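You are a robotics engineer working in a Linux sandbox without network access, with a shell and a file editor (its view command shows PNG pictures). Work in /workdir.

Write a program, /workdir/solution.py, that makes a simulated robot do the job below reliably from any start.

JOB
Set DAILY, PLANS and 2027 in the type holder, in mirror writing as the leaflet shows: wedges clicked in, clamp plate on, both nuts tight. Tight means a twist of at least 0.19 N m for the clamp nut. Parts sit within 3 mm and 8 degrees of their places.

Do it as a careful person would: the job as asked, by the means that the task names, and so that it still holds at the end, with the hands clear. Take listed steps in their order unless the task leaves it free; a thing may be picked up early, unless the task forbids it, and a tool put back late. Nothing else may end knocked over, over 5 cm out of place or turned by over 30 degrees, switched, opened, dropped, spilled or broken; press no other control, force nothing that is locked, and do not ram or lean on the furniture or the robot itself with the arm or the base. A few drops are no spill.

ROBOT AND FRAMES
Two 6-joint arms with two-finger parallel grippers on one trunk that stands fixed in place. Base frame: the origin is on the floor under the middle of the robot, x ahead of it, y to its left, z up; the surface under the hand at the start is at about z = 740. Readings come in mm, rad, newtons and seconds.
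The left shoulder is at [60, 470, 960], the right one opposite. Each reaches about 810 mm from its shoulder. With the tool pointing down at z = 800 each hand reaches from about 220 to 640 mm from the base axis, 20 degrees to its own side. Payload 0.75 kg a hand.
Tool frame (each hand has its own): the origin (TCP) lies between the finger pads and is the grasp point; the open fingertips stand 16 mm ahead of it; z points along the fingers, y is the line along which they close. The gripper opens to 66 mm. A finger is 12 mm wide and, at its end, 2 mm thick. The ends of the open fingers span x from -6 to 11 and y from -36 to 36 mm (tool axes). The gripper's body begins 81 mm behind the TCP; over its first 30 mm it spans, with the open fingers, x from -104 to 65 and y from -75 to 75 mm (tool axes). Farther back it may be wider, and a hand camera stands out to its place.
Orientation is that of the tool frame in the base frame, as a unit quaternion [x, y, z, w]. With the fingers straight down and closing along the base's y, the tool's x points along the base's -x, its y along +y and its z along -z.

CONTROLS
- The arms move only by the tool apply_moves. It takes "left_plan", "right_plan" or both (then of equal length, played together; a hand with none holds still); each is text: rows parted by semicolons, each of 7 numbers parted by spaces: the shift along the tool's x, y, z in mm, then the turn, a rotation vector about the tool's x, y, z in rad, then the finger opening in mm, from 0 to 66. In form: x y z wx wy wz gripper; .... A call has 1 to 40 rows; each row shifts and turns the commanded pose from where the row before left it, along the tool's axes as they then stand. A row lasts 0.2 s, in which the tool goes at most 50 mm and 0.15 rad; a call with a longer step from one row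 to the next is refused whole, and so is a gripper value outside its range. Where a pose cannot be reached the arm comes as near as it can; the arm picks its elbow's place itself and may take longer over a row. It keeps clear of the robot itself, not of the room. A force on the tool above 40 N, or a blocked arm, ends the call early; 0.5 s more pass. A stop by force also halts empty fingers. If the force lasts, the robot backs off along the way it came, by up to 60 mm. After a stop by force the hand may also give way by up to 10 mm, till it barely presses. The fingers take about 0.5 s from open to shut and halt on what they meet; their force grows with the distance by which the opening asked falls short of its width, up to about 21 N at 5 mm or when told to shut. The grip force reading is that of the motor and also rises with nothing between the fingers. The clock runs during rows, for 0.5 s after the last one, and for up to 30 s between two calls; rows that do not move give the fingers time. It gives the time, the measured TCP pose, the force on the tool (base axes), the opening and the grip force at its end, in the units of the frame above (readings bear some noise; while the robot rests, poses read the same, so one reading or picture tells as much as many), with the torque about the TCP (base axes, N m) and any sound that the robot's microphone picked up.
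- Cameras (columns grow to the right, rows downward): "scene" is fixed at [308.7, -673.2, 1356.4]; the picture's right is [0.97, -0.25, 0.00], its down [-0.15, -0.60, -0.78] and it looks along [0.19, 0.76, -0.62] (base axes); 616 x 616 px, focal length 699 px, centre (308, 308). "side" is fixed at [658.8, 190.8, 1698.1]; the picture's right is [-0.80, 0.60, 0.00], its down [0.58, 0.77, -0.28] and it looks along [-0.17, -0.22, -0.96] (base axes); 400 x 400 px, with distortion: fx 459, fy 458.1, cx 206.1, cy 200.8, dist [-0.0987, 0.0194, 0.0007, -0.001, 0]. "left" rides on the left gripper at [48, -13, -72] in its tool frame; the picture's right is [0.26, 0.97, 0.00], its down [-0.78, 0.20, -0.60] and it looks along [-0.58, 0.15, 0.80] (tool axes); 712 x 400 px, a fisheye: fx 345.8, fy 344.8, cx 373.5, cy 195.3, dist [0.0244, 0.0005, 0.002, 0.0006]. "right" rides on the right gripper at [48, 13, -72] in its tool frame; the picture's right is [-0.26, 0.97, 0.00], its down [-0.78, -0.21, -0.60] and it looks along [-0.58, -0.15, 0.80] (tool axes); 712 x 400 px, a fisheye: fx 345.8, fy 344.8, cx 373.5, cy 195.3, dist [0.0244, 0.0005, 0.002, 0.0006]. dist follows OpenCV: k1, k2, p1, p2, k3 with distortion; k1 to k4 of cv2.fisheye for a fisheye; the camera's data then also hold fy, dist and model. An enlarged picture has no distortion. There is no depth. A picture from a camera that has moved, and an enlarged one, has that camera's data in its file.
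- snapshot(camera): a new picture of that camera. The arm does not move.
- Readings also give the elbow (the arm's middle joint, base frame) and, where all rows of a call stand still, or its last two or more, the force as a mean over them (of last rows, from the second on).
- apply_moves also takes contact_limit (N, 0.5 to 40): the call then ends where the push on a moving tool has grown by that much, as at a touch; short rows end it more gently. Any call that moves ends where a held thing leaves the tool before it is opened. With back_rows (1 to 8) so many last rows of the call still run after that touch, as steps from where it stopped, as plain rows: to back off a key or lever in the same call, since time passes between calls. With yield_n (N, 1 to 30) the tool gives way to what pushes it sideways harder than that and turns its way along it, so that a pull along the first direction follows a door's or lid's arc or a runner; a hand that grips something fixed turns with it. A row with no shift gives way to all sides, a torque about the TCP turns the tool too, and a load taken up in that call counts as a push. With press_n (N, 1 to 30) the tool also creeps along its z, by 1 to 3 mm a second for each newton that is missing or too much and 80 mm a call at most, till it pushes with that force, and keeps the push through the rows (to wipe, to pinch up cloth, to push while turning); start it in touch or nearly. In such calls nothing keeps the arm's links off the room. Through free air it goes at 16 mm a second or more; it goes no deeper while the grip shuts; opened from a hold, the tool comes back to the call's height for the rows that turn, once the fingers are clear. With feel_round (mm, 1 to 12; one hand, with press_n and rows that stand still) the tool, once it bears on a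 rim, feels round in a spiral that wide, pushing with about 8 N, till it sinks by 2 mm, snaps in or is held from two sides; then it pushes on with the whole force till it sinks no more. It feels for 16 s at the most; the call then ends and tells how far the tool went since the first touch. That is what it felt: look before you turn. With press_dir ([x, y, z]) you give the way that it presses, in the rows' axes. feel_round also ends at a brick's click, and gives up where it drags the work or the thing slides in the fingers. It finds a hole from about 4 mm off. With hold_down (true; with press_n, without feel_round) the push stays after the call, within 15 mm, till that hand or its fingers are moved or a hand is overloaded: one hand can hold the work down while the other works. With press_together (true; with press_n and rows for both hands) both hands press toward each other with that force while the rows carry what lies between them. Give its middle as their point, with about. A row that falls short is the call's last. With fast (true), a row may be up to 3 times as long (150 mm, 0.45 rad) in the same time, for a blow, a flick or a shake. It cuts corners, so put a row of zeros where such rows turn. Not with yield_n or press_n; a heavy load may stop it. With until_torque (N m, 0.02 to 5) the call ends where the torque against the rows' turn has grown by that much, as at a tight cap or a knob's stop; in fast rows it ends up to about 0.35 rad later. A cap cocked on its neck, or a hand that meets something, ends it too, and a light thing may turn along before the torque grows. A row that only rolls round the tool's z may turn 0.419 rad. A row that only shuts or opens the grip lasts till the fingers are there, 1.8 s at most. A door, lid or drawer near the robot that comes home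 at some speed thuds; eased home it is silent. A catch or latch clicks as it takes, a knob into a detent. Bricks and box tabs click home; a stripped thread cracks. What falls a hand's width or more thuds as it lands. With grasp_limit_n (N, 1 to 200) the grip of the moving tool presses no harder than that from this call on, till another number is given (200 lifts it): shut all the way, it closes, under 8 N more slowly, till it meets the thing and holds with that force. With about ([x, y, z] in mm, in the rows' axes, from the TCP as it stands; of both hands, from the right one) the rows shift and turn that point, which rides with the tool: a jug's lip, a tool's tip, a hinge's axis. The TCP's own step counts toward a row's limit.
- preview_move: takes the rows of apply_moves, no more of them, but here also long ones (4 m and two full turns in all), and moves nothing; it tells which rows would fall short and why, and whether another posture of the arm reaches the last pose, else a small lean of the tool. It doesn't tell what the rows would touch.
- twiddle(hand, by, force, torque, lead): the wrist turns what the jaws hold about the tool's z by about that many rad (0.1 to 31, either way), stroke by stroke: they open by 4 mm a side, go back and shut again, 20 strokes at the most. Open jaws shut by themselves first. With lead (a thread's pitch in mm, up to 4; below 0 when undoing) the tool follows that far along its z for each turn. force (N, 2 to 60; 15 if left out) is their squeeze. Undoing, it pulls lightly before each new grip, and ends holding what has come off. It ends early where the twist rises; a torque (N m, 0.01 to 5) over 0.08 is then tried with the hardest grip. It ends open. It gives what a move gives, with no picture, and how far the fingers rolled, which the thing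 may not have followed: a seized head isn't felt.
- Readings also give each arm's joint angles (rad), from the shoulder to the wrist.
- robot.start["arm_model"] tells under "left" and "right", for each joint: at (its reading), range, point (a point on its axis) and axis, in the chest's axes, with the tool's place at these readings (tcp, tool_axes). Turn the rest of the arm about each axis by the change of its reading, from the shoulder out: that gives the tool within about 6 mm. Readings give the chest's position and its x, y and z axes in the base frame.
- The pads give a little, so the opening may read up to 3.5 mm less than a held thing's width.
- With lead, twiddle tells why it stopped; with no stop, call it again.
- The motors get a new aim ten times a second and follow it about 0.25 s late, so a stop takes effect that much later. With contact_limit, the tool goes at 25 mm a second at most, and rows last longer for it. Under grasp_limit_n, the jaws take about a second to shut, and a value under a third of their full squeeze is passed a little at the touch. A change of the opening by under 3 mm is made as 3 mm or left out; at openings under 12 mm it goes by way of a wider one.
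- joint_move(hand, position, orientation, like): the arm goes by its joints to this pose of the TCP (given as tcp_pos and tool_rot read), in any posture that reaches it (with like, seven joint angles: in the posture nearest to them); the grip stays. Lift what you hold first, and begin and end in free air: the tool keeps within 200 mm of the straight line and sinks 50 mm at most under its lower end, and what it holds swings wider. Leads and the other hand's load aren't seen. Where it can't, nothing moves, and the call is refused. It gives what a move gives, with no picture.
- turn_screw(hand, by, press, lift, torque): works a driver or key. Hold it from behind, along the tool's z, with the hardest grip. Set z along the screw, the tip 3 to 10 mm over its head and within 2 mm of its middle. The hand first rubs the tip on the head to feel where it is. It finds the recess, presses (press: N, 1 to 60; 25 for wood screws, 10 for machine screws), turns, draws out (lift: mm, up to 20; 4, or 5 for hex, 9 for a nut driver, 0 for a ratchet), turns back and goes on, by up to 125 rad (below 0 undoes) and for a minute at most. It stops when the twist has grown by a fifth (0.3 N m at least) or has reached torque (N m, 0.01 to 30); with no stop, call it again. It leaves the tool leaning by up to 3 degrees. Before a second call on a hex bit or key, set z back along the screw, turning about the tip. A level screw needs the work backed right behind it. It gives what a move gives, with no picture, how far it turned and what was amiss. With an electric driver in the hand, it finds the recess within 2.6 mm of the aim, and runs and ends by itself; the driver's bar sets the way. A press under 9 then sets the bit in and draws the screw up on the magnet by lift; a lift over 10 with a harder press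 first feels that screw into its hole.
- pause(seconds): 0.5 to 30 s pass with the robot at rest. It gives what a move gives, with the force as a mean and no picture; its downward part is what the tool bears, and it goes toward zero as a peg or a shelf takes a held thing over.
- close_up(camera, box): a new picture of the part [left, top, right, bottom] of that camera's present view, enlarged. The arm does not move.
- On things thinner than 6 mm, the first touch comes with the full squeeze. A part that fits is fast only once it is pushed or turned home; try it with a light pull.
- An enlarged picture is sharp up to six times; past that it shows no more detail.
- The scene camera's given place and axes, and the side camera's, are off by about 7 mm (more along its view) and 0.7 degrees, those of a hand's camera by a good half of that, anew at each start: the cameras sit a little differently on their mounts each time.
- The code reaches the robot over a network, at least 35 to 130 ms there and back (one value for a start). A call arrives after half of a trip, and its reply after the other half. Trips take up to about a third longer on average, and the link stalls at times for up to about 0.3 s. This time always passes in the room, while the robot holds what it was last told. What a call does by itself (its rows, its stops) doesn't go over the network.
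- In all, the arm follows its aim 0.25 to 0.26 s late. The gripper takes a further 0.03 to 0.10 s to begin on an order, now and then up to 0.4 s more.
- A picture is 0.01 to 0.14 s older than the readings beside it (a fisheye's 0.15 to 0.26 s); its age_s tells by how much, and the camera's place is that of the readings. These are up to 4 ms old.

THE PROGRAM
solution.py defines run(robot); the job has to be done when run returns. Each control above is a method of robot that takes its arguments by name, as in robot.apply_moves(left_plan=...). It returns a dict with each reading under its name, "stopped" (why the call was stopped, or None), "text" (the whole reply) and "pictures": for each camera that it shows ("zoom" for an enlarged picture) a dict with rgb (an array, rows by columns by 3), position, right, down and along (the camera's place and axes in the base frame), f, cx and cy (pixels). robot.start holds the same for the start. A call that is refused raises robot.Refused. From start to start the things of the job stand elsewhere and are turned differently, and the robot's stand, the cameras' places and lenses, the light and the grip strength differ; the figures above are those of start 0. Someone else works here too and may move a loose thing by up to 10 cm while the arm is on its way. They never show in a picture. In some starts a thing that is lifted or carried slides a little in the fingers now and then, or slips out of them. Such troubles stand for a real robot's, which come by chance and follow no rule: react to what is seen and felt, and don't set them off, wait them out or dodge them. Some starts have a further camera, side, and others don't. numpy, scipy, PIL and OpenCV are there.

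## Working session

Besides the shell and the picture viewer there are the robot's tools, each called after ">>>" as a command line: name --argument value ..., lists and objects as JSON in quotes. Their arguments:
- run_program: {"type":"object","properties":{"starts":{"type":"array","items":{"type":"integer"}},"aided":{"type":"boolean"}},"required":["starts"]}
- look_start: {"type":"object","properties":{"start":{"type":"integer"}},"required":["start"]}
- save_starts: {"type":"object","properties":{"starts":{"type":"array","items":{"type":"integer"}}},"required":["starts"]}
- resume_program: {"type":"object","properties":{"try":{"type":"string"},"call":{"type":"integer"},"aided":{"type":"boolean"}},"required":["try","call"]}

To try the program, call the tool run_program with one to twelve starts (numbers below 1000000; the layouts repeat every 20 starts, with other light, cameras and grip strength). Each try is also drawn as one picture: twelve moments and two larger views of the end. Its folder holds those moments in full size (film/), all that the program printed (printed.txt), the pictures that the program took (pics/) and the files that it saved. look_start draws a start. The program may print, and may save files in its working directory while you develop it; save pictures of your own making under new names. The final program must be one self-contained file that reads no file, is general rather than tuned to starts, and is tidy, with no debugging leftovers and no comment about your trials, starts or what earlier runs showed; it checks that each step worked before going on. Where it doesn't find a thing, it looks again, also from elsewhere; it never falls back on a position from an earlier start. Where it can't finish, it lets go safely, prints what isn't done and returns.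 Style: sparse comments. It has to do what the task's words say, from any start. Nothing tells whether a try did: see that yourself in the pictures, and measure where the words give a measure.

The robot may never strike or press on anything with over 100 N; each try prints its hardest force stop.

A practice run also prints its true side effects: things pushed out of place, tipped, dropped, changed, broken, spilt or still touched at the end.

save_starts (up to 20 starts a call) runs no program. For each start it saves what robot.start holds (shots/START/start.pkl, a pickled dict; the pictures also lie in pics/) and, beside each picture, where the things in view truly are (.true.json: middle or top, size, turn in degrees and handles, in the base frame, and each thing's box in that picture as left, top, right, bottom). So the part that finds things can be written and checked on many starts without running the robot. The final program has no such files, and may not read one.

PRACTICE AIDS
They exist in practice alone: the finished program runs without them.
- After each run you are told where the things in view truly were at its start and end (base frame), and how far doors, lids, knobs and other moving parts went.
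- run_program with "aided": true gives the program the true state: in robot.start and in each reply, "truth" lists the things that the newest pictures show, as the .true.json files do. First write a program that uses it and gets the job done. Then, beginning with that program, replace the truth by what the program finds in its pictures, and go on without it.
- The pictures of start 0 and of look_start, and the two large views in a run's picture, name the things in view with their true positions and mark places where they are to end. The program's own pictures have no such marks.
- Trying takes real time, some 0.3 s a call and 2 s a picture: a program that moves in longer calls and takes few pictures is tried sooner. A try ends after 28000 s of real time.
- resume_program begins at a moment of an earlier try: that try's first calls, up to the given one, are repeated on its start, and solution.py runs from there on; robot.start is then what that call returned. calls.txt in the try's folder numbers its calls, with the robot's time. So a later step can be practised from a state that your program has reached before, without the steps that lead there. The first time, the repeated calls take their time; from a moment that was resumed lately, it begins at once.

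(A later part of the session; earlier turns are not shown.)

```bash
cd /workdir && cat src/b_vision.py
```

```text
# What may cover a spot in a picture; an outline is looked for under everything up to its own level.
FITTED, HELD, FINGER = 1, 2, 3


class Edges:
    """Points along edges, each with its direction and the side on which the even face lies."""

    def __init__(self, segments, step, shade, level, bars=None):
        X, along, inward, hiding = [], [], [], []
        for a, b, *flag in segments:
            a, b = np.array(a, float), np.array(b, float)
            length = np.linalg.norm(b - a)
            n, d = max(1, int(round(length / step))), (b - a) / length
            X += [a + (b - a) * (k + 0.5) / n for k in range(n)]
            along += [d] * n
            inward += [[-d[1], d[0], 0]] * n
            hiding += [bool(flag)] * n
        self.X, self.along, self.inward, self.hiding = map(np.array, (X, along, inward, hiding))
        self.shade, self.level, self.bars = shade, level, bars

    def in_sight(self, eye):
        if self.bars is None:
            return np.ones(len(self.X), bool)
        ray = eye - self.X
        behind = (ray * self.inward).sum(1) < 0
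        ray = np.where(np.abs(ray) < 1e-9, 1e-9, ray)[:, None]
        a, b = (self.bars[:, 0] + 0.05 - self.X[:, None]) / ray, (self.bars[:, 1] - 0.05 - self.X[:, None]) / ray
        blocked = (np.maximum(a, b).min(2) > np.maximum(np.minimum(a, b).max(2), 0)).any(1)
        return np.where(self.hiding, behind, ~blocked)


def loop(points, z):
    points = [(x, y, z) for x, y in points]
    return list(zip(points, points[1:] + points[:1]))


def rectangle(x0, x1, y0, y1):
    return np.array([(x0, y0), (x1, y0), (x1, y1), (x0, y1)], float)


def circle(x, y, r, n=24):
    a = np.arange(n) * 2 * np.pi / n
    return np.c_[np.cos(a), np.sin(a)] * r / np.cos(np.pi / n) + [x, y]


def holder_model(bevel=0.95, side=68.6, end=92.6, bed=-54.8):
    rails = [(-side, -45 - CHANNEL), (-45 + CHANNEL, -CHANNEL), (CHANNEL, 45 - CHANNEL), (45 + CHANNEL, side)]
    bars = [(a, b, Y_STOP, Y_END, RAIL) for a, b in rails]
    bars += [(-side, side, Y_END, end, RAIL), (-side - 0.5, side + 0.5, -end - 0.5, bed, BED)]
    segments = []
    for x0, x1, y0, y1, z in bars:
        segments += loop(rectangle(x0 + bevel, x1 - bevel, y0 + bevel, y1 - bevel), z)
    segments += loop(rectangle(-side + 0.5, side - 0.5, bed, Y_STOP - bevel), STOP)
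    for x, _ in ROWS:
        outline = rectangle(x - CHANNEL, x + CHANNEL, Y_STOP, Y_END)
        segments += loop(outline, FLOOR)
        for k, (a, b) in enumerate(loop(outline, 0)):
            z = (RAIL if k else STOP) - bevel
            segments.append(((*a[:2], z), (*b[:2], z), 'hiding'))
    bars.append((-side, side, bed, Y_STOP, STOP))
    return Edges(segments, 2.5, 'light', 0, np.array([[(x0, y0, 0), (x1, y1, z)] for x0, x1, y0, y1, z in bars], float))


HOLDER = holder_model()


def tone(rgb, name):
    r, g, b = np.moveaxis(rgb.astype(np.float32), -1, 0)
    return {'light': lambda: 0.3 * r + 0.5 * g + 0.2 * b, 'grey': lambda: np.minimum(np.minimum(r, g), b),
            'red': lambda: np.maximum(r - 1.6 * g + 0.4 * b, 0), 'green': lambda: np.maximum(g - r + 15, 0)}[name]()


def lattice(counts, step):
    return np.moveaxis(np.mgrid[-counts[0]:counts[0] + 1, -counts[1]:counts[1] + 1], 0, -1) * step


def raised(points, z):
    return np.concatenate([points, np.full(points.shape[:-1] + (1,), z)], -1)


class Kind:
    """A sort of part: its box, and the bright outline on top by which it is found."""

    def __init__(self, name, size, top, shade, enough, outlines, period=2 * np.pi):
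        self.name, self.size, self.top, self.shade, self.period = name, np.array(size, float), top, shade, period
        self.glare = 1e-3 if name in ('wedge', 'plate') else 0.5
        self.enough, self.plain = enough, 0.85 if size[1] < 50 else 0.7
        self.outlines = []
        for k, points in enumerate(outlines):
            anticlockwise = cv2.contourArea(points.astype(np.float32), True) > 0
            self.outlines.append(points if anticlockwise == (k == 0) else points[::-1])
        self.segments = np.array([s for o in self.outlines for s in loop(o, top)])
        self.edges = Edges(self.segments, 1.0 if size[1] < 50 else 2.0, shade, HELD)
        self.reach = self.size[:2] / 2 + (-1.3 if name in GLYPHS else 2.5)
        self.step = 0.7 if size[1] < 50 else 2.0
        self.counts = (self.reach / self.step).astype(int)
        self.grid = lattice(self.counts, self.step).reshape(-1, 2)
        canvas = np.zeros((1400, 1400), np.float32)
        cv2.fillPoly(canvas, [np.round(o[:, ::-1] * 10 + 700).astype(np.int32) for o in self.outlines], 1.0)
        self.area, self.centroid = canvas.sum() / 100, (np.argwhere(canvas).mean(0) - 700) / 10
        self.pattern = ndi.map_coordinates(cv2.GaussianBlur(canvas, (0, 0), 5), (self.grid * 10 + 700).T, order=1)

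    def corners(self, pad=0.0):
        half = self.size[:2] / 2 + pad
        rim = rectangle(-half[0], half[0], -half[1], half[1])
        rim = np.vstack([np.linspace(a, b, 4, endpoint=False) for a, b in zip(rim, np.roll(rim, -1, 0))])
        return np.vstack([raised(rim, z) for z in (0, self.top)])


KINDS = {name: Kind(name, (25, 25 if name.isdigit() else 20, 29), 31.0, 'light', 0.75,
                    [np.array(part.split(), float).reshape(-1, 2) / 10 for part in text.split('/')],
                    np.pi if name in 'INS0' else 2 * np.pi) for name, text in GLYPHS.items()}
KINDS['wedge'] = Kind('wedge', (25, 22, 16), 16.0, 'red', 0.62, [rectangle(-12.5, 12.5, -11, 11)], np.pi)
KINDS['nut'] = Kind('nut', (24, 24, 10), 10.0, 'grey', 0.6, [circle(0, 0, 12, 48), circle(0, 0, 3.1, 16)], 1e-6)
KINDS['plate'] = Kind('plate', (64, 124, 4), 4.0, 'green', 0.6,
                      [rectangle(-31.9, 31.9, -61.9, 61.9), circle(14, 44, 3.7), circle(14, -44, 3.7)])
KNOB = np.array([2.0, 0.0])


def likeness(samples, pattern, seen=None):
    weight = np.ones(samples.shape) if seen is None else seen.astype(float)
    total = weight.sum(-1, keepdims=True) + 1e-9
    a = (samples - (samples * weight).sum(-1, keepdims=True) / total) * weight
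    b = (pattern - (pattern * weight).sum(-1, keepdims=True) / total) * weight
    return (a * b).sum(-1) / np.sqrt((a * a).sum(-1) * (b * b).sum(-1) + 1e-6)


class View:
    """A picture, its camera's pose in the holder's frame, and a mask of what is covered in it."""

    def __init__(self, picture, camera):
        self.picture, self.camera = picture, camera
        self.covered = np.zeros(picture['rgb'].shape[:2], np.uint8)
        self.tones = {}

    def tone(self, name):
        if name not in self.tones:
            self.tones[name] = tone(self.picture['rgb'], name)
        return self.tones[name]

    def pixels(self, X, T=np.eye(4)):
        p = self.picture
        x, y, z = np.moveaxis(apply(inv(self.camera) @ T, X), -1, 0)
        if p.get('model') == 'fisheye':
            r = np.hypot(x, y) + 1e-9
            t = np.arctan2(r, z)
            scale = t * np.polyval([*p['dist'][::-1], 1], t * t) / r
        else:
            scale = 1 / np.maximum(z, 1e-3)
        return np.stack([p['cx'] + p['f'] * x * scale, p['cy'] + p.get('fy', p['f']) * y * scale], -1) - 0.5

    def sample(self, image, u, outside=None):
        if outside is None:
            return ndi.map_coordinates(image, [u[..., 1], u[..., 0]], order=1, mode='nearest')
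        return ndi.map_coordinates(image, [u[..., 1], u[..., 0]], order=0, cval=outside)

    def seen(self, u, level=HELD):
        return self.sample(self.covered, u, FINGER) <= level

    def cover(self, X, T, level):
        u = np.clip(self.pixels(X, T), -4000, 4000).astype(np.int32)
        self.covered = np.maximum(self.covered, cv2.fillConvexPoly(np.zeros_like(self.covered), cv2.convexHull(u), level))

    def cover_fingers(self, tool, opening):
        for sign in (-1, 1):
            corners = np.array([(24, 60, -52), (22, 25, -45), (7, 1, 17), (6, -0.5, 17), (-7, -0.5, 17),
                                (-32, 2, -50), (-20, 70, -50), (24, 60, -52)], float)
            corners[:, 1] = sign * (corners[:, 1] + opening / 2)
            X = np.vstack([np.linspace(a, b, 10) for a, b in zip(corners, corners[1:])])
            outline = [np.clip(self.pixels(X, tool), -4000, 4000).astype(np.int32)]
            cv2.fillPoly(self.covered, outline, FINGER)
            cv2.polylines(self.covered, outline, True, FINGER, int(self.picture['f'] / 35))

    def fingertip(self, T, side, radius=60):
        """The pixel of a dark finger's foremost corner, which is expected at T."""
        corners = np.array([(0, 0, 0), (0, 2, 0), (-12, 0, 0), (-12, 2, 0), (5, 0, -20), (5, 9, -20), (-20, 0, -20)])
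        u = self.pixels(corners * [1, side, 1], T)
        inside = np.zeros((2 * radius + 1,) * 2, np.float32)
        cv2.fillConvexPoly(inside, cv2.convexHull(np.round(u - u[0] + radius).astype(np.int32)), 1)
        weight = np.maximum(1 - np.linalg.norm(lattice((radius, radius), 1 / radius), axis=2), 0)
        light = cv2.GaussianBlur(self.picture['rgb'].max(2).astype(np.float32), (0, 0), 1)
        outer, inner = (cv2.filter2D(np.log(light + 12), -1, k / k.sum()) for k in (weight * (1 - inside), weight * inside))
        rows, columns = np.indices(light.shape)
        best = np.where(np.hypot(columns - u[0, 0], rows - u[0, 1]) < 180, outer - inner, -9).argmax()
        low, high = np.exp(inner.flat[best]) - 12, np.exp(outer.flat[best]) - 12
        dark = cv2.morphologyEx((light < 0.8 * low + 0.2 * high).astype(np.uint8), cv2.MORPH_OPEN, np.ones((5, 5), np.uint8))
        near = np.hypot(columns - columns.flat[best], rows - rows.flat[best]) < 12
        best = np.where(near & (dark > 0), rows + 0.5 * side * columns, np.inf).argmin()
        return columns.flat[best], rows.flat[best]

    def plan(self, shade, z, centre, half, scale):
        """The picture as seen from above at a height; rows run along x and columns along y."""
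        steps = np.arange(-half, half, 1 / scale)
        X = np.stack([*np.meshgrid(centre[0] + steps, centre[1] + steps, indexing='ij'),
                      np.full((len(steps),) * 2, z)], -1)
        u = self.pixels(X)
        return self.sample(self.tone(shade), u), self.seen(u), X

    def profiles(self, edges, T, offsets, reach):
        """For each edge point in view, how much each offset along its normal looks like the end of the even face."""
        keep = edges.in_sight((inv(T) @ self.camera)[:3, 3]) & self.seen(self.pixels(edges.X, T), edges.level)
        X = edges.X[keep]
        u = self.pixels(X, T)
        t = self.pixels(X + 0.2 * edges.along[keep], T) - u
        t /= np.linalg.norm(t, axis=1, keepdims=True) + 1e-9
        n = np.c_[-t[:, 1], t[:, 0]]
        n *= np.sign(((u - self.pixels(X + 0.2 * edges.inward[keep], T)) * n).sum(1, keepdims=True))
        line = u[:, None] + n[:, None] * offsets[:, None]
        values = sum(self.sample(self.tone(edges.shade), line + k * t[:, None]) for k in (-1.5, 0, 1.5)) / 3
        slope = ndi.gaussian_filter1d(values, 1.2, axis=1, order=1) * 2
        inside = np.roll(values, 6, 1)
        strength, full = (-slope, 0.08) if edges.bars is None else (np.abs(slope), 0.03)
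        strength = strength / (inside + 25)
        before = np.roll(ndi.maximum_filter1d(np.abs(slope), 6, axis=1), 8, 1) / (inside + 25)
        a, c = np.roll(strength, 1, 1), np.roll(strength, -1, 1)
        peak = (strength >= a) & (strength > c)
        seen = self.seen(line, edges.level)
        usable = seen & (np.abs(offsets) <= reach) & (inside > 0.3 * np.percentile(values[seen] if seen.any() else 0, 90))
        score = np.clip((strength - 1.2 * before - 0.008) / full, 0, 1) * peak * usable
        exact = offsets + 0.25 * (a - c) / np.minimum(a - 2 * strength + c, -1e-9)
        return X, u, n, np.where(peak, exact, offsets), score

    def fit(self, outlines, T, prior, reach, glare=1e-3):
        """Refines a pose on edges, which glare may widen by about so many pixels.
        Returns the pose, its covariance, and the number and share of points that agree."""
        information, d = np.linalg.inv(block_diag(prior, glare ** 2)), np.zeros(7)
        steps = np.diag([0.01] * 3 + [1e-4] * 3 + [0.01])
        for k, radius in enumerate([reach] + [r for r in (10, 7, 5, 3.5, 2.5, 2.5) if r < reach]):
            offsets = np.arange(-radius - 7, radius + 3.1, 0.5)
            X, u, n, exact, score = map(np.concatenate, zip(*(self.profiles(edges, T @ twist(d[:6]), offsets, radius)
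                                                              for edges in outlines)))
            if len(X) < 10:
                return T, prior, 0, 0.0
            expected, width = np.full(len(u), d[6]), radius / 2
            if k == 0 and reach > 6:
                expected, width = n @ best_shift(n, offsets, score, reach), 4.0
            best = np.arange(len(u)), (score * np.exp(-0.5 * ((offsets - expected[:, None]) / width) ** 2)).argmax(1)
            found, trust, error = u + n * exact[best][:, None], score[best], expected - exact[best]

            def residual(e):
                return ((self.pixels(X, T @ twist(e[:6])) - found) * n).sum(1) + e[6]
            for _ in range(3):
                r = residual(d)
                J = np.stack([(residual(d + s) - r) / s.sum() for s in steps], 1)
                w = trust / (1 + (error / (0.7 * width)) ** 2) ** 2 / max(3.0, width ** 2)
                total = (J.T * w) @ J + information
                d = d - np.linalg.solve(total, (J.T * w) @ r + information @ d)
                error = residual(d)
        agree = (np.abs(error) < 1.2) & (trust > 0.3)
        return T @ twist(d[:6]), np.linalg.inv(total)[:6, :6], int(agree.sum()), agree.mean()

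    def likeness(self, kind, T):
        u = self.pixels(raised(kind.grid, kind.top), T)
        seen = self.seen(u)
        return likeness(self.sample(self.tone(kind.shade), u), kind.pattern, seen) if seen.mean() > 0.25 else 0.0

    def refine(self, kind, T, prior, reach=10):
        """The pose of a part near T, and how like the part the picture is there."""
        T = self.fit([kind.edges], T, prior, reach, kind.glare)[0]
        return T, self.likeness(kind, T)

    def locate(self, kind, T, prior, radius):
        """As refine, for a part that may lie up to a radius (mm) to the side of T."""
        n = int(radius / kind.step)
        u = self.pixels(raised(lattice(kind.counts + n, kind.step), kind.top), T)
        image, seen = (sliding_window_view(a, 2 * kind.counts + 1).reshape((2 * n + 1) ** 2, -1)
                       for a in (self.sample(self.tone(kind.shade), u), self.seen(u)))
        best = (likeness(image, kind.pattern, seen) * (seen.mean(1) > 0.25)).argmax()
        return self.refine(kind, T @ shift(*lattice((n, n), kind.step).reshape(-1, 2)[best]), prior)

    def detect(self, kinds, centre, half, base=0.0):
        """Upright parts of kinds that share a tone and a height, as (kind, pose, likeness)."""
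        shade, scale = kinds[0].shade, 2.0
        image, seen, X = self.plan(shade, base + kinds[0].top, centre, half, scale)
        size = int(scale * (8 + min(kinds[0].size[:2]))) | 1
        local = cv2.dilate(image, np.ones((size, size), np.uint8))
        mask = (image > 0.6 * local) & (local > 45) & seen
        _, _, stats, centroids = cv2.connectedComponentsWithStats(mask.astype(np.uint8))
        found = []
        for area, (column, row) in zip(stats[1:, 4] / scale ** 2, centroids[1:]):
            middle, guesses = X[0, 0, :2] + np.array([row, column]) / scale, []
            for kind in (k for k in kinds if 0.55 < area / k.area < 1.6):
                yaws = np.arange(-kind.period / 2, kind.period / 2, 0.08)
                turns = np.array([rotm([0, 0, a])[:2, :2] for a in yaws])
                points = np.einsum('aij,nj->ain', turns, kind.grid - kind.centroid) + (middle - X[0, 0, :2])[:, None]
                scores = likeness(ndi.map_coordinates(image, np.moveaxis(points, 1, 0) * scale, order=1), kind.pattern)
                for k in {scores.argmax(), (scores.argmax() + len(yaws) // 2) % len(yaws)}:
                    guesses.append((scores[k], kind, flat(*(middle - turns[k] @ kind.centroid), base, yaws[k])))
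            guesses = sorted((g for g in guesses if g[0] > 0.55), key=lambda g: -g[0])[:3]
            fits = [(kind, *self.refine(kind, T, spread(2, 2, 4, 0.01, 0.01, 0.1), 6)) for _, kind, T in guesses]
            found += sorted((f for f in fits if f[2] > f[0].plain), key=lambda f: -f[2])[:1]
        return found

    def find_holder(self, centre, half=190):
        """The pose at which a bright rectangle of the holder's size lies on a dark ground, or None."""
        image, seen, X = self.plan('light', RAIL, centre, half, 0.5)
        image, seen = np.log(image + 10) * seen, seen.astype(np.float32)
        grid = np.moveaxis(np.mgrid[-130:131:2, -130:131:2], 0, -1)
        found = []
        for yaw in np.radians(np.arange(-30, 31, 3)):
            local = grid @ rotm([0, 0, yaw])[:2, :2]
            score = 0
            for axis, sign in ((0, -1), (0, 1), (1, -1), (1, 1)):
                beyond = sign * local[..., axis] - HALF_SIZE[axis]
                band = (np.abs(beyond) < 10) & (np.abs(local[..., 1 - axis]) < HALF_SIZE[1 - axis])
                inner, outer = ((band & side).astype(np.float32) for side in (beyond < 0, beyond > 0))
                a, n, b, m = (cv2.filter2D(i, -1, k / k.sum(), borderType=cv2.BORDER_CONSTANT)
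                              for k in (inner, outer) for i in (image, seen))
                score = score + (a / (n + 1e-3) - b / (m + 1e-3)) * np.clip(3 * np.minimum(n, m), 0, 1)
            best = np.unravel_index(score.argmax(), score.shape)
            found.append((score[best], flat(*X[best][:2], 0, yaw)))
        T = max(found, key=lambda f: f[0])[1]
        T, _, count, share = self.fit([HOLDER], T, spread(6, 6, 8, 0.04, 0.04, 0.05), 10)
        return flat(*T[:2, 3], 0, yaw_of(T)) if count > 150 and share > 0.45 else None


def best_shift(normals, offsets, score, reach):
    score = ndi.gaussian_filter1d(ndi.maximum_filter1d(score, 5, axis=1), 2.5, axis=1)
    shifts = np.mgrid[-reach:reach + 1, -reach:reach + 1].reshape(2, -1).T
    index = np.clip(np.round((shifts @ normals.T - offsets[0]) * 2).astype(int), 0, len(offsets) - 1)
    votes = score[np.arange(len(normals)), index].sum(1)
    return shifts[(votes * (1 - 0.15 * (shifts ** 2).sum(1) / reach ** 2)).argmax()]


def stated_pose(picture):
    R = Rotation.from_matrix(np.stack([picture[k] for k in ('right', 'down', 'along')], 1)).as_matrix()
    return pose(R, picture['position'])
```

```bash
cd /workdir && for r in 024_start0 024_start11; do echo $r; grep -n -E "PIC|twiddle|Trouble|rolled" runs/$r/log.txt | cut -c1-220; done; cat dev/crop.py dev/ld.py dev/tail.py
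```

```text
024_start0
204: 165 PIC 1.6 q -1.185 M 0.06 open 21.6 [-46.0 -72.1  36.1] 
207: 167 PIC step q -1.114 M 0.12 open 21.6 [-46.1 -72.1  36.1] 
210: 169 PIC step q -1.030 M 0.10 open 21.6 [-46.1 -72.0  36.1] 
213: 171 PIC step q -0.949 M 0.08 open 21.6 [-46.2 -72.0  36.1] 
216: 173 PIC step q -0.864 M 0.09 open 21.3 [-46.2 -72.0  36.1] 
219: 175 PIC step q -0.782 M 0.12 open 21.3 [-46.3 -72.0  36.1] 
222: 177 PIC step q -0.705 M 0.10 open 21.3 [-46.4 -72.0  36.1] 
225: 179 PIC step q -0.621 M 0.08 open 21.3 [-46.4 -72.0  36.1] 
228: 181 PIC step q -0.550 M 0.13 open 21.3 [-46.5 -72.0  36.1] 
231: 183 PIC step q -0.468 M 0.11 open 21.3 [-46.6 -71.9  36.1] 
234: 185 PIC step q -0.391 M 0.13 open 21.3 [-46.6 -71.9  36.2] 
237: 187 PIC step q -0.307 M 0.18 open 21.3 [-46.8 -71.8  36.3] 
240: 189 PIC step q -0.236 M 0.21 open 21.3 [-47.3 -71.9  36.4] 
243: 191 PIC step q -0.150 M 0.21 open 21.3 [-47.5 -72.1  36.4] 
246: 193 PIC step q -0.073 M 0.30 open 21.6 [-47.7 -72.2  36.5] 
250: 197 PIC open q -1.765 M -0.06 open 35.6 [-43.3 -70.4  36.3] 
254: 200 PIC brisk 0.02 q -1.482 M 0.19 open 20.8 [-42.5 -74.1  36.1] 
258: 204 PIC open q -1.775 M -0.08 open 35.9 [-44.4 -70.4  34.6] 
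262: 207 PIC brisk 0.05 q -1.492 M 0.23 open 21.6 [-43.4 -72.5  34.2] 
266: 211 PIC open q -1.780 M -0.09 open 35.6 [-43.9 -70.0  35.0] 
270: 214 PIC brisk 0.10 q -1.504 M 0.26 open 21.8 [-43.4 -72.0  35.1] 
274: 218 PIC open q -1.784 M -0.08 open 35.6 [-44.1 -70.5  36.5] 
278: 221 PIC brisk 0.30 q -1.501 M -0.04 open 21.3 [-42.8 -72.6  36.7] 
282: 225 PIC open q -1.794 M -0.06 open 35.9 [-44.2 -70.0  37.2] 
287: 228 PIC fwd 0.19 q -1.620 M -0.06 open 21.6 [-44.9 -70.3  37.5] stopped in row 21 (right hand): the torque gr
291: 232 PIC open q -1.791 M -0.08 open 35.6 [-43.5 -69.9  36.8] 
295: 235 PIC fwd 0.24 q -1.511 M 0.24 open 21.6 [-43.1 -71.9  36.8] 
299: 239 PIC open q -1.794 M -0.03 open 35.6 [-43.4 -69.6  36.8] 
303: 242 PIC reverse q -2.093 M -0.12 open 18.5 [-39.4 -70.6  36.9] 
307: 246 PIC open q -1.792 M 0.08 open 36.4 [-42.9 -70.5  37.1] 
311: 249 PIC reverse q -2.075 M -0.17 open 17.4 [-39.6 -71.1  37.1] 
317: 255 PIC open q -1.796 M -0.11 open 36.4 [-44.4 -71.6  36.3] 
319: 257   >> twiddle the grip shut on nothing fingers rolled: 1.047|strokes: 2|stopped: the grip shut on nothing
340: 269 PIC open q -1.791 M -0.07 open 35.9 [-44.3 -71.8  38.4] 
344: 272 PIC brisk q -1.518 M 0.26 open 21.8 [-43.0 -70.5  39.0] 
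352: 280 PIC open q -1.784 M -0.05 open 35.6 [-44.7 -71.0  34.3] 
024_start11
197: 159 PIC 1.6 q -1.173 M 0.15 open 21.3 [-45.3 -72.8  36.3] 
200: 161 PIC step q -1.094 M 0.18 open 21.3 [-45.4 -72.8  36.3] 
203: 163 PIC step q -1.009 M 0.14 open 21.3 [-45.7 -72.8  36.3] 
206: 165 PIC step q -0.930 M 0.14 open 21.3 [-45.8 -72.8  36.3] 
209: 167 PIC step q -0.850 M 0.08 open 21.3 [-45.9 -72.7  36.2] 
212: 169 PIC step q -0.768 M 0.11 open 21.3 [-46.1 -72.6  36.3] 
215: 171 PIC step q -0.693 M 0.14 open 21.3 [-46.2 -72.5  36.2] 
218: 173 PIC step q -0.613 M 0.19 open 21.3 [-46.3 -72.4  36.2] 
221: 175 PIC step q -0.529 M 0.16 open 21.2 [-46.4 -72.3  36.2] 
224: 177 PIC step q -0.447 M 0.22 open 21.2 [-46.5 -72.2  36.2] 
227: 179 PIC step q -0.368 M 0.18 open 21.2 [-46.5 -72.1  36.1] 
230: 181 PIC step q -0.290 M 0.22 open 21.2 [-46.6 -72.0  36.0] 
233: 183 PIC step q -0.211 M 0.30 open 21.2 [-46.6 -71.8  36.0] 
237: 187 PIC open q -1.745 M -0.09 open 36.2 [-43.2 -71.4  36.7] 
241: 190 PIC brisk 0.02 q -1.473 M 0.38 open 21.3 [-42.5 -72.8  36.7] 
245: 194 PIC open q -1.747 M -0.11 open 36.3 [-43.0 -69.9  37.1] 
249: 197 PIC brisk 0.05 q -1.478 M 0.36 open 21.3 [-42.0 -72.4  36.8] 
253: 201 PIC open q -1.759 M -0.08 open 36.3 [-44.8 -71.6  34.3] 
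257: 204 PIC brisk 0.10 q -1.491 M 0.48 open 21.4 [-44.2 -70.8  34.2] 
261: 208 PIC open q -1.759 M -0.09 open 36.4 [-43.7 -69.8  37.2] 
265: 211 PIC brisk 0.30 q -1.491 M 0.48 open 21.4 [-43.9 -70.7  37.3] 
270: 216 PIC open q -1.768 M -0.06 open 36.4 [-43.3 -71.6  37.7] 
275: 219 PIC fwd 0.19 q -1.538 M -0.13 open 21.2 [-43.2 -72.0  37.7] stopped in row 28 (right hand): the torque gr
280: 224 PIC open q -1.778 M 0.00 open 36.2 [-43.9 -69.8  37.1] 
285: 227 PIC fwd 0.24 q -1.504 M -0.20 open 21.2 [-43.3 -71.4  35.9] stopped in row 31 (right hand): the torque gr
289: 231 PIC open q -1.777 M -0.06 open 36.2 [-44.9 -71.1  36.9] 
294: 234 PIC reverse q -2.080 M 0.04 open 0.0 [-35.8 -75.8  37.7] stopped in row 3 (right hand): the held thing
300: 240 PIC open q -1.756 M 0.01 open 36.0 [-43.9 -71.3  36.3] 
304: 243 PIC reverse q -2.042 M -0.09 open 0.0 [-37.3 -76.1  38.2] 
309: 248 PIC open q -1.754 M 0.06 open 36.0 [-43.6 -70.2  37.5] 
316:    regrip(1.0); arm.read(job.robot.twiddle(hand='right', by=1.2, force=30, torque=0.25)); say(arm.reply['text'][:300]); arm.asked = 36; arm.anchor()
# crop.py cols scale x0 y0 x1 y1 RUN:call ...
exec(open('/workdir/dev/ld.py').read())
cols=int(sys.argv[1]); sc=float(sys.argv[2]); x0,y0,x1,y1=map(int,sys.argv[3:7]); ims=[]; R={}
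for a in sys.argv[7:]:
    if ':' in a: n,c=a.split(':')
    else: c=a
    r=R.get(n) or R.setdefault(n,Run(n)); im=r.pic(int(c))['rgb'][y0:y1,x0:x1]
    im=(255*(im/255.)**0.7).astype(np.uint8)
    im=cv2.resize(im,None,fx=sc,fy=sc,interpolation=cv2.INTER_AREA if sc<1 else cv2.INTER_CUBIC)
    cv2.putText(im,n[-3:]+':'+c,(4,14),0,0.45,(255,255,255),1); ims.append(im)
sheet(ims,cols)
import sys,pickle,time,glob,json,os
from PIL import Image
for _f in sorted(glob.glob('/workdir/src/*.py')): exec(compile(open(_f).read(),_f,'exec'))
np.set_printoptions(precision=1,suppress=True,linewidth=200,floatmode='fixed')
class Run:
    def __init__(s,name):
        s.dir=sorted(glob.glob('/workdir/runs/%s*'%name))[0]; D=pickle.load(open(s.dir+'/log.pkl','rb')); s.log,s.check=D['log'],D['check']
        fs=[f for f in sorted(glob.glob(s.dir+'/pics/*.png'),key=lambda f:int(os.path.basename(f).split('_')[0])) if not os.path.basename(f).startswith('000_')]
        cs=[e[1] for e in s.log if e[0]=='call' and e[2] in('snapshot','close_up')]
        s.file=dict(zip(cs[::-1],fs[::-1])); s.by={}
        for e in s.log: s.by.setdefault(e[0],{})[e[1]]=e
    def pic(s,c):
        f=s.file[c]; p=json.load(open(f[:-4]+'.json')); p['rgb']=np.array(Image.open(f).convert('RGB')); return p
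    def view(s,c,reg=True):
        L=s.by['look'][c][3]; R=s.by.get('reg',{}).get(c)
        v=View(s.pic(c),(R[3] if R and reg else L)['camera'].copy())
        if R and R[3]['covered'].size!=v.covered.size//8: v.covered=cv2.imdecode(R[3]['covered'],0)
        else: v.cover_fingers(L['camera']@inv(L['mount']),L['opening'])
        return v
def draw(v,items=None,sc=1.0,mask=True):
    im=v.picture['rgb'].copy()
    if mask: im[cv2.morphologyEx(v.covered,cv2.MORPH_GRADIENT,np.ones((2,2),np.uint8))>0]=(0,0,255)
    im=cv2.resize(im,None,fx=sc,fy=sc,interpolation=cv2.INTER_CUBIC)
    if items is None: items=[(HOLDER.X[HOLDER.in_sight(v.camera[:3,3])],np.eye(4))]
    for X,T in items:
        for u in v.pixels(X,T):
            if np.abs(u).max()<3000: cv2.circle(im,tuple(int(round(a)) for a in ((u+.5)*sc-.5)*8),6,(0,255,0),-1,cv2.LINE_AA,3)
    return im
def sheet(ims,cols=2,out='/tmp/m.png'):
    h=max(i.shape[0] for i in ims); w=max(i.shape[1] for i in ims); W=np.zeros((h*-(-len(ims)//cols),w*cols,3),np.uint8)
    for k,i in enumerate(ims): W[k//cols*h:k//cols*h+i.shape[0],k%cols*w:k%cols*w+i.shape[1]]=i
    Image.fromarray(W).save(out)


# ---- dev hooks ----
import pickle, time, traceback, base64, zlib, io
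np.set_printoptions(precision=1, suppress=True, linewidth=200, floatmode='fixed')
REAL = []
LOG, TEXT, COUNT, JOB, CHECK = [], [], [0], [None], {}
def say(*a):
    TEXT.append('%4d ' % COUNT[0] + ' '.join(('%.2f' % v if isinstance(v, float) else str(v)) for v in a))
def fmt(T):
    return '%s %s' % (T[:3, 3], np.degrees(rotv(T[:3, :3])))
class Proxy:
    def __init__(s, r): s.r, s.start, s.Refused = r, r.start, r.Refused
    def __getattr__(s, name):
        f = getattr(s.r, name)
        def call(**k):
            t=time.time(); o = f(**k); COUNT[0] += 1; REAL.append((COUNT[0], name, round(time.time()-t,1), o.get('t')))
            LOG.append(('call', COUNT[0], name, k, {a: b for a, b in o.items() if a != 'pictures'}))
            extra = [l for l in o.get('text', '').split('\n') if l and not l.startswith(('t:', 'left_', 'right_', 'chest', 'left joints', 'right joints', 'stops so far'))]
            if o.get('stopped') or (extra and name not in ('snapshot', 'close_up')): say('  >>', name, o.get('stopped'), '|'.join(extra)[:400])
            return o
        return call
def hook(cls, name, before=None, after=None):
    f = getattr(cls, name, None)
    if f is None: return
    def g(s, *a, **k):
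        m = before(s, *a, **k) if before else None
        o = f(s, *a, **k)
        if after: after(s, m, o, *a, **k)
        return o
    setattr(cls, name, g)
def _fb(s, path, still=0, push=None): return s.q.copy(), s.rising.copy(), s.falling.copy()
def _fa(s, m, o, path, still=0, push=None):
    free = push is None
    LOG.append(('follow', COUNT[0], s.side, dict(q0=m[0], rising=m[1], falling=m[2], path=np.array(path), q=s.q.copy(), qc=s.inverse(s.command, s.q), way=s.way.copy(), free=free, asked=s.asked, opening=s.opening)))
    T = s.tool; G = s.tool_at(path[-1])
    say('   mv', s.side[0], len(path), 'tip', apply(T, FINGERTIPS), 'err', apply(T, FINGERTIPS) - apply(G, FINGERTIPS), 'dq', np.round((s.q - path[-1]) * 1e3).astype(int), *(() if free else ('C', s.reply[s.side + '_contact_force'], 'part', (T @ s.held)[:3, 3] if s.part else '')))
hook(Arm, 'follow', _fb, _fa)
def _la(s, m, o, box=None):
    if not hasattr(s, 'm0'): s.m0 = inv(s.chain(s.q)) @ stated_pose(o.picture)
    dd = stated_pose(o.picture)[:3, 3] - (s.chain(s.q) @ s.m0)[:3, 3]
    say('  look', s.side[0], box or '', dd if np.abs(dd).max() > 0.35 else '')
    LOG.append(('look', COUNT[0], s.side, dict(camera=o.camera.copy(), mount=s.mount.copy(), q=s.q.copy(), state=s.state.copy(), cov=s.cov.copy(), opening=s.opening, box=box)))
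hook(Arm, 'look', None, _la)
FITS = []
hook(View, 'fit', None, lambda s, m, o, edges, *a, **k: FITS.append(o) if edges[0] is HOLDER else None)
def _ra(s, m, o, view, *a, **k):
    T = s.tool; b = max(FITS, key=lambda f: f[2]) if FITS else (0, 0, 0, 0.0); FITS.clear()
    LOG.append(('reg', COUNT[0], s.side, dict(camera=view.camera.copy(), covered=cv2.imencode('.png', view.covered)[1], ok=o, fit=b, q=s.q.copy(), before=m, after=T, mount=s.mount.copy())))
    say('  reg', s.side[0], o, b[2], float(b[3]), 'd', apply(T, FINGERTIPS) - apply(m, FINGERTIPS), np.degrees(rotv(T[:3, :3] @ m[:3, :3].T)))
hook(Arm, 'register', lambda s, *a, **k: s.tool, _ra)
hook(Arm, 'calibrate', None, lambda s, m, o, v: say('  cal', s.side, o, s.mount[:3, 3]))
hook(Arm, 'grip', None, lambda s, m, o, g, *a, **k: say('  grip', s.side[0], g, s.opening, s.reply[s.side + '_gripper_force']))
hook(Arm, 'roll', None, lambda s, m, o, a, *b, **k: say('  roll', float(a), 'q %.2f lead %.0f' % (s.q[5], 1e3 * (s.inverse(s.command, s.q) - s.q)[5]), 'tip', apply(s.tool, FINGERTIPS), 'M %.2f' % s.reply[s.side + '_moment'][2], s.opening))
hook(Arm, 'settle', None, lambda s, m, o, *a, **k: say('   settled', float(o)) if o > 1 else None)
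DEPTH = [0]
def _db(s, *a, **k): DEPTH[0] += 1
def _da(s, m, o, *a, **k):
    DEPTH[0] -= 1
    if o: say('  det', '; '.join('%s %s %.0f %.2f' % (f[0].name, f[1][:3, 3], np.degrees(yaw_of(f[1])), f[2]) for f in o))
hook(View, 'detect', _db, _da)
hook(View, 'refine', None, lambda s, m, o, kind, T, *a, **k: None if DEPTH[0] else say('  fit', kind.name, fmt(o[0]), 'moved', o[0][:3, 3] - T[:3, 3], float(o[1])))
def dump(job):
    def plain(o):
        if isinstance(o, Kind): return ('@kind', o.name)
        if isinstance(o, Part): return ('@part', next(i for i, p in enumerate(allparts) if p is o))
        if isinstance(o, Edges): return ('@edges', vars(o))
        if isinstance(o, Arm): return ('@arm', o.side)
        if isinstance(o, list): return [plain(v) for v in o]
        if isinstance(o, tuple): return tuple(plain(v) for v in o)
        if isinstance(o, dict): return {k: plain(v) for k, v in o.items()}
        return o
    allparts = list(job.parts)
    skip = ('robot', 'reply', 'left', 'right')
    d = lambda o: {k: plain(v) for k, v in vars(o).items() if k not in skip}
    return pickle.dumps(dict(job=d(job), parts=[d(p) for p in allparts], left=d(job.left), right=d(job.right)))
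def load(blob, robot):
    S = pickle.loads(blob); job = Job.__new__(Job); job.robot = robot
    parts = [Part.__new__(Part) for _ in S['parts']]; job.left, job.right = Arm.__new__(Arm), Arm.__new__(Arm)
    def rich(o):
        if isinstance(o, tuple) and len(o) == 2 and isinstance(o[0], str) and o[0][:1] == '@':
            if o[0] == '@edges':
                e = Edges.__new__(Edges); vars(e).update(o[1]); return e
            return KINDS[o[1]] if o[0] == '@kind' else parts[o[1]] if o[0] == '@part' else getattr(job, o[1])
        if isinstance(o, list): return [rich(v) for v in o]
        if isinstance(o, tuple): return tuple(rich(v) for v in o)
        if isinstance(o, dict): return {k: rich(v) for k, v in o.items()}
        return o
    for o, d in [(job, S['job']), (job.left, S['left']), (job.right, S['right'])] + list(zip(parts, S['parts'])): vars(o).update(rich(d))
    for p in parts: vars(p).setdefault('landmark', None); vars(p).setdefault('secured', False); vars(p).setdefault('turned', 0.0)
    for a in (job.left, job.right): vars(a).setdefault('part', None); vars(a).setdefault('snaps', 0); vars(a).setdefault('calibrated', True); a.robot = robot; a.read(robot.start)
    return job
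def mark(name):
    def before(s, *a, **k):
        JOB[0] = s
        say('==', name, *[getattr(v, 'side', getattr(getattr(v, 'kind', v), 'name', v)) for v in a if not isinstance(v, np.ndarray)])
        try: CHECK[COUNT[0]] = dump(s)
        except Exception as e: say('nodump', e)
    return before
for _n, _f in list(vars(Job).items()):
    if callable(_f) and _n[0] != '_' and _n not in QUIET: hook(Job, _n, mark(_n))
def _rb(s):
    if s.parts:
        for cam, box in (('scene', [150, 130, 616, 596]),):
            s.robot.close_up(camera=cam, box=box)
        for a in (s.left, s.right):
            if a.part: a.look()
hook(Job, 'recover', _rb)
_run = run
def print(*a, _p=print): say('PRINT', *a); _p(*a)
def run(robot):
    P = Proxy(robot); t0 = time.time()
    try:
        if RESUME:
            COUNT[0] = RESUME[0]
            JOB[0] = load(zlib.decompress(base64.b64decode(RESUME[1])), P); experiment(JOB[0])
        elif 'experiment' in globals(): experiment(Job(P))
        else: _run(P)
    except Exception:
        say(traceback.format_exc()); print(traceback.format_exc()[-200:])
    finally:
        try: CHECK[COUNT[0]] = dump(JOB[0])
        except Exception as e: say('nodump', e)
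        pickle.dump(dict(log=LOG, check=CHECK, real=REAL), open('log.pkl', 'wb')); open('log.txt', 'w').write('\n'.join(TEXT) + '\n')
        print('calls', COUNT[0], 'real %.0f cpu %.0f' % (time.time() - t0, time.process_time()))
```

```bash
cd /workdir && python3 dev/crop.py 5 0.42 0 0 712 712 024_start0:165 181 187 189 191 193 197 200 204 207 211 214 218 221 225 228 232 235 239 242 246 249 255 269 280
```

```text
(no output)
```

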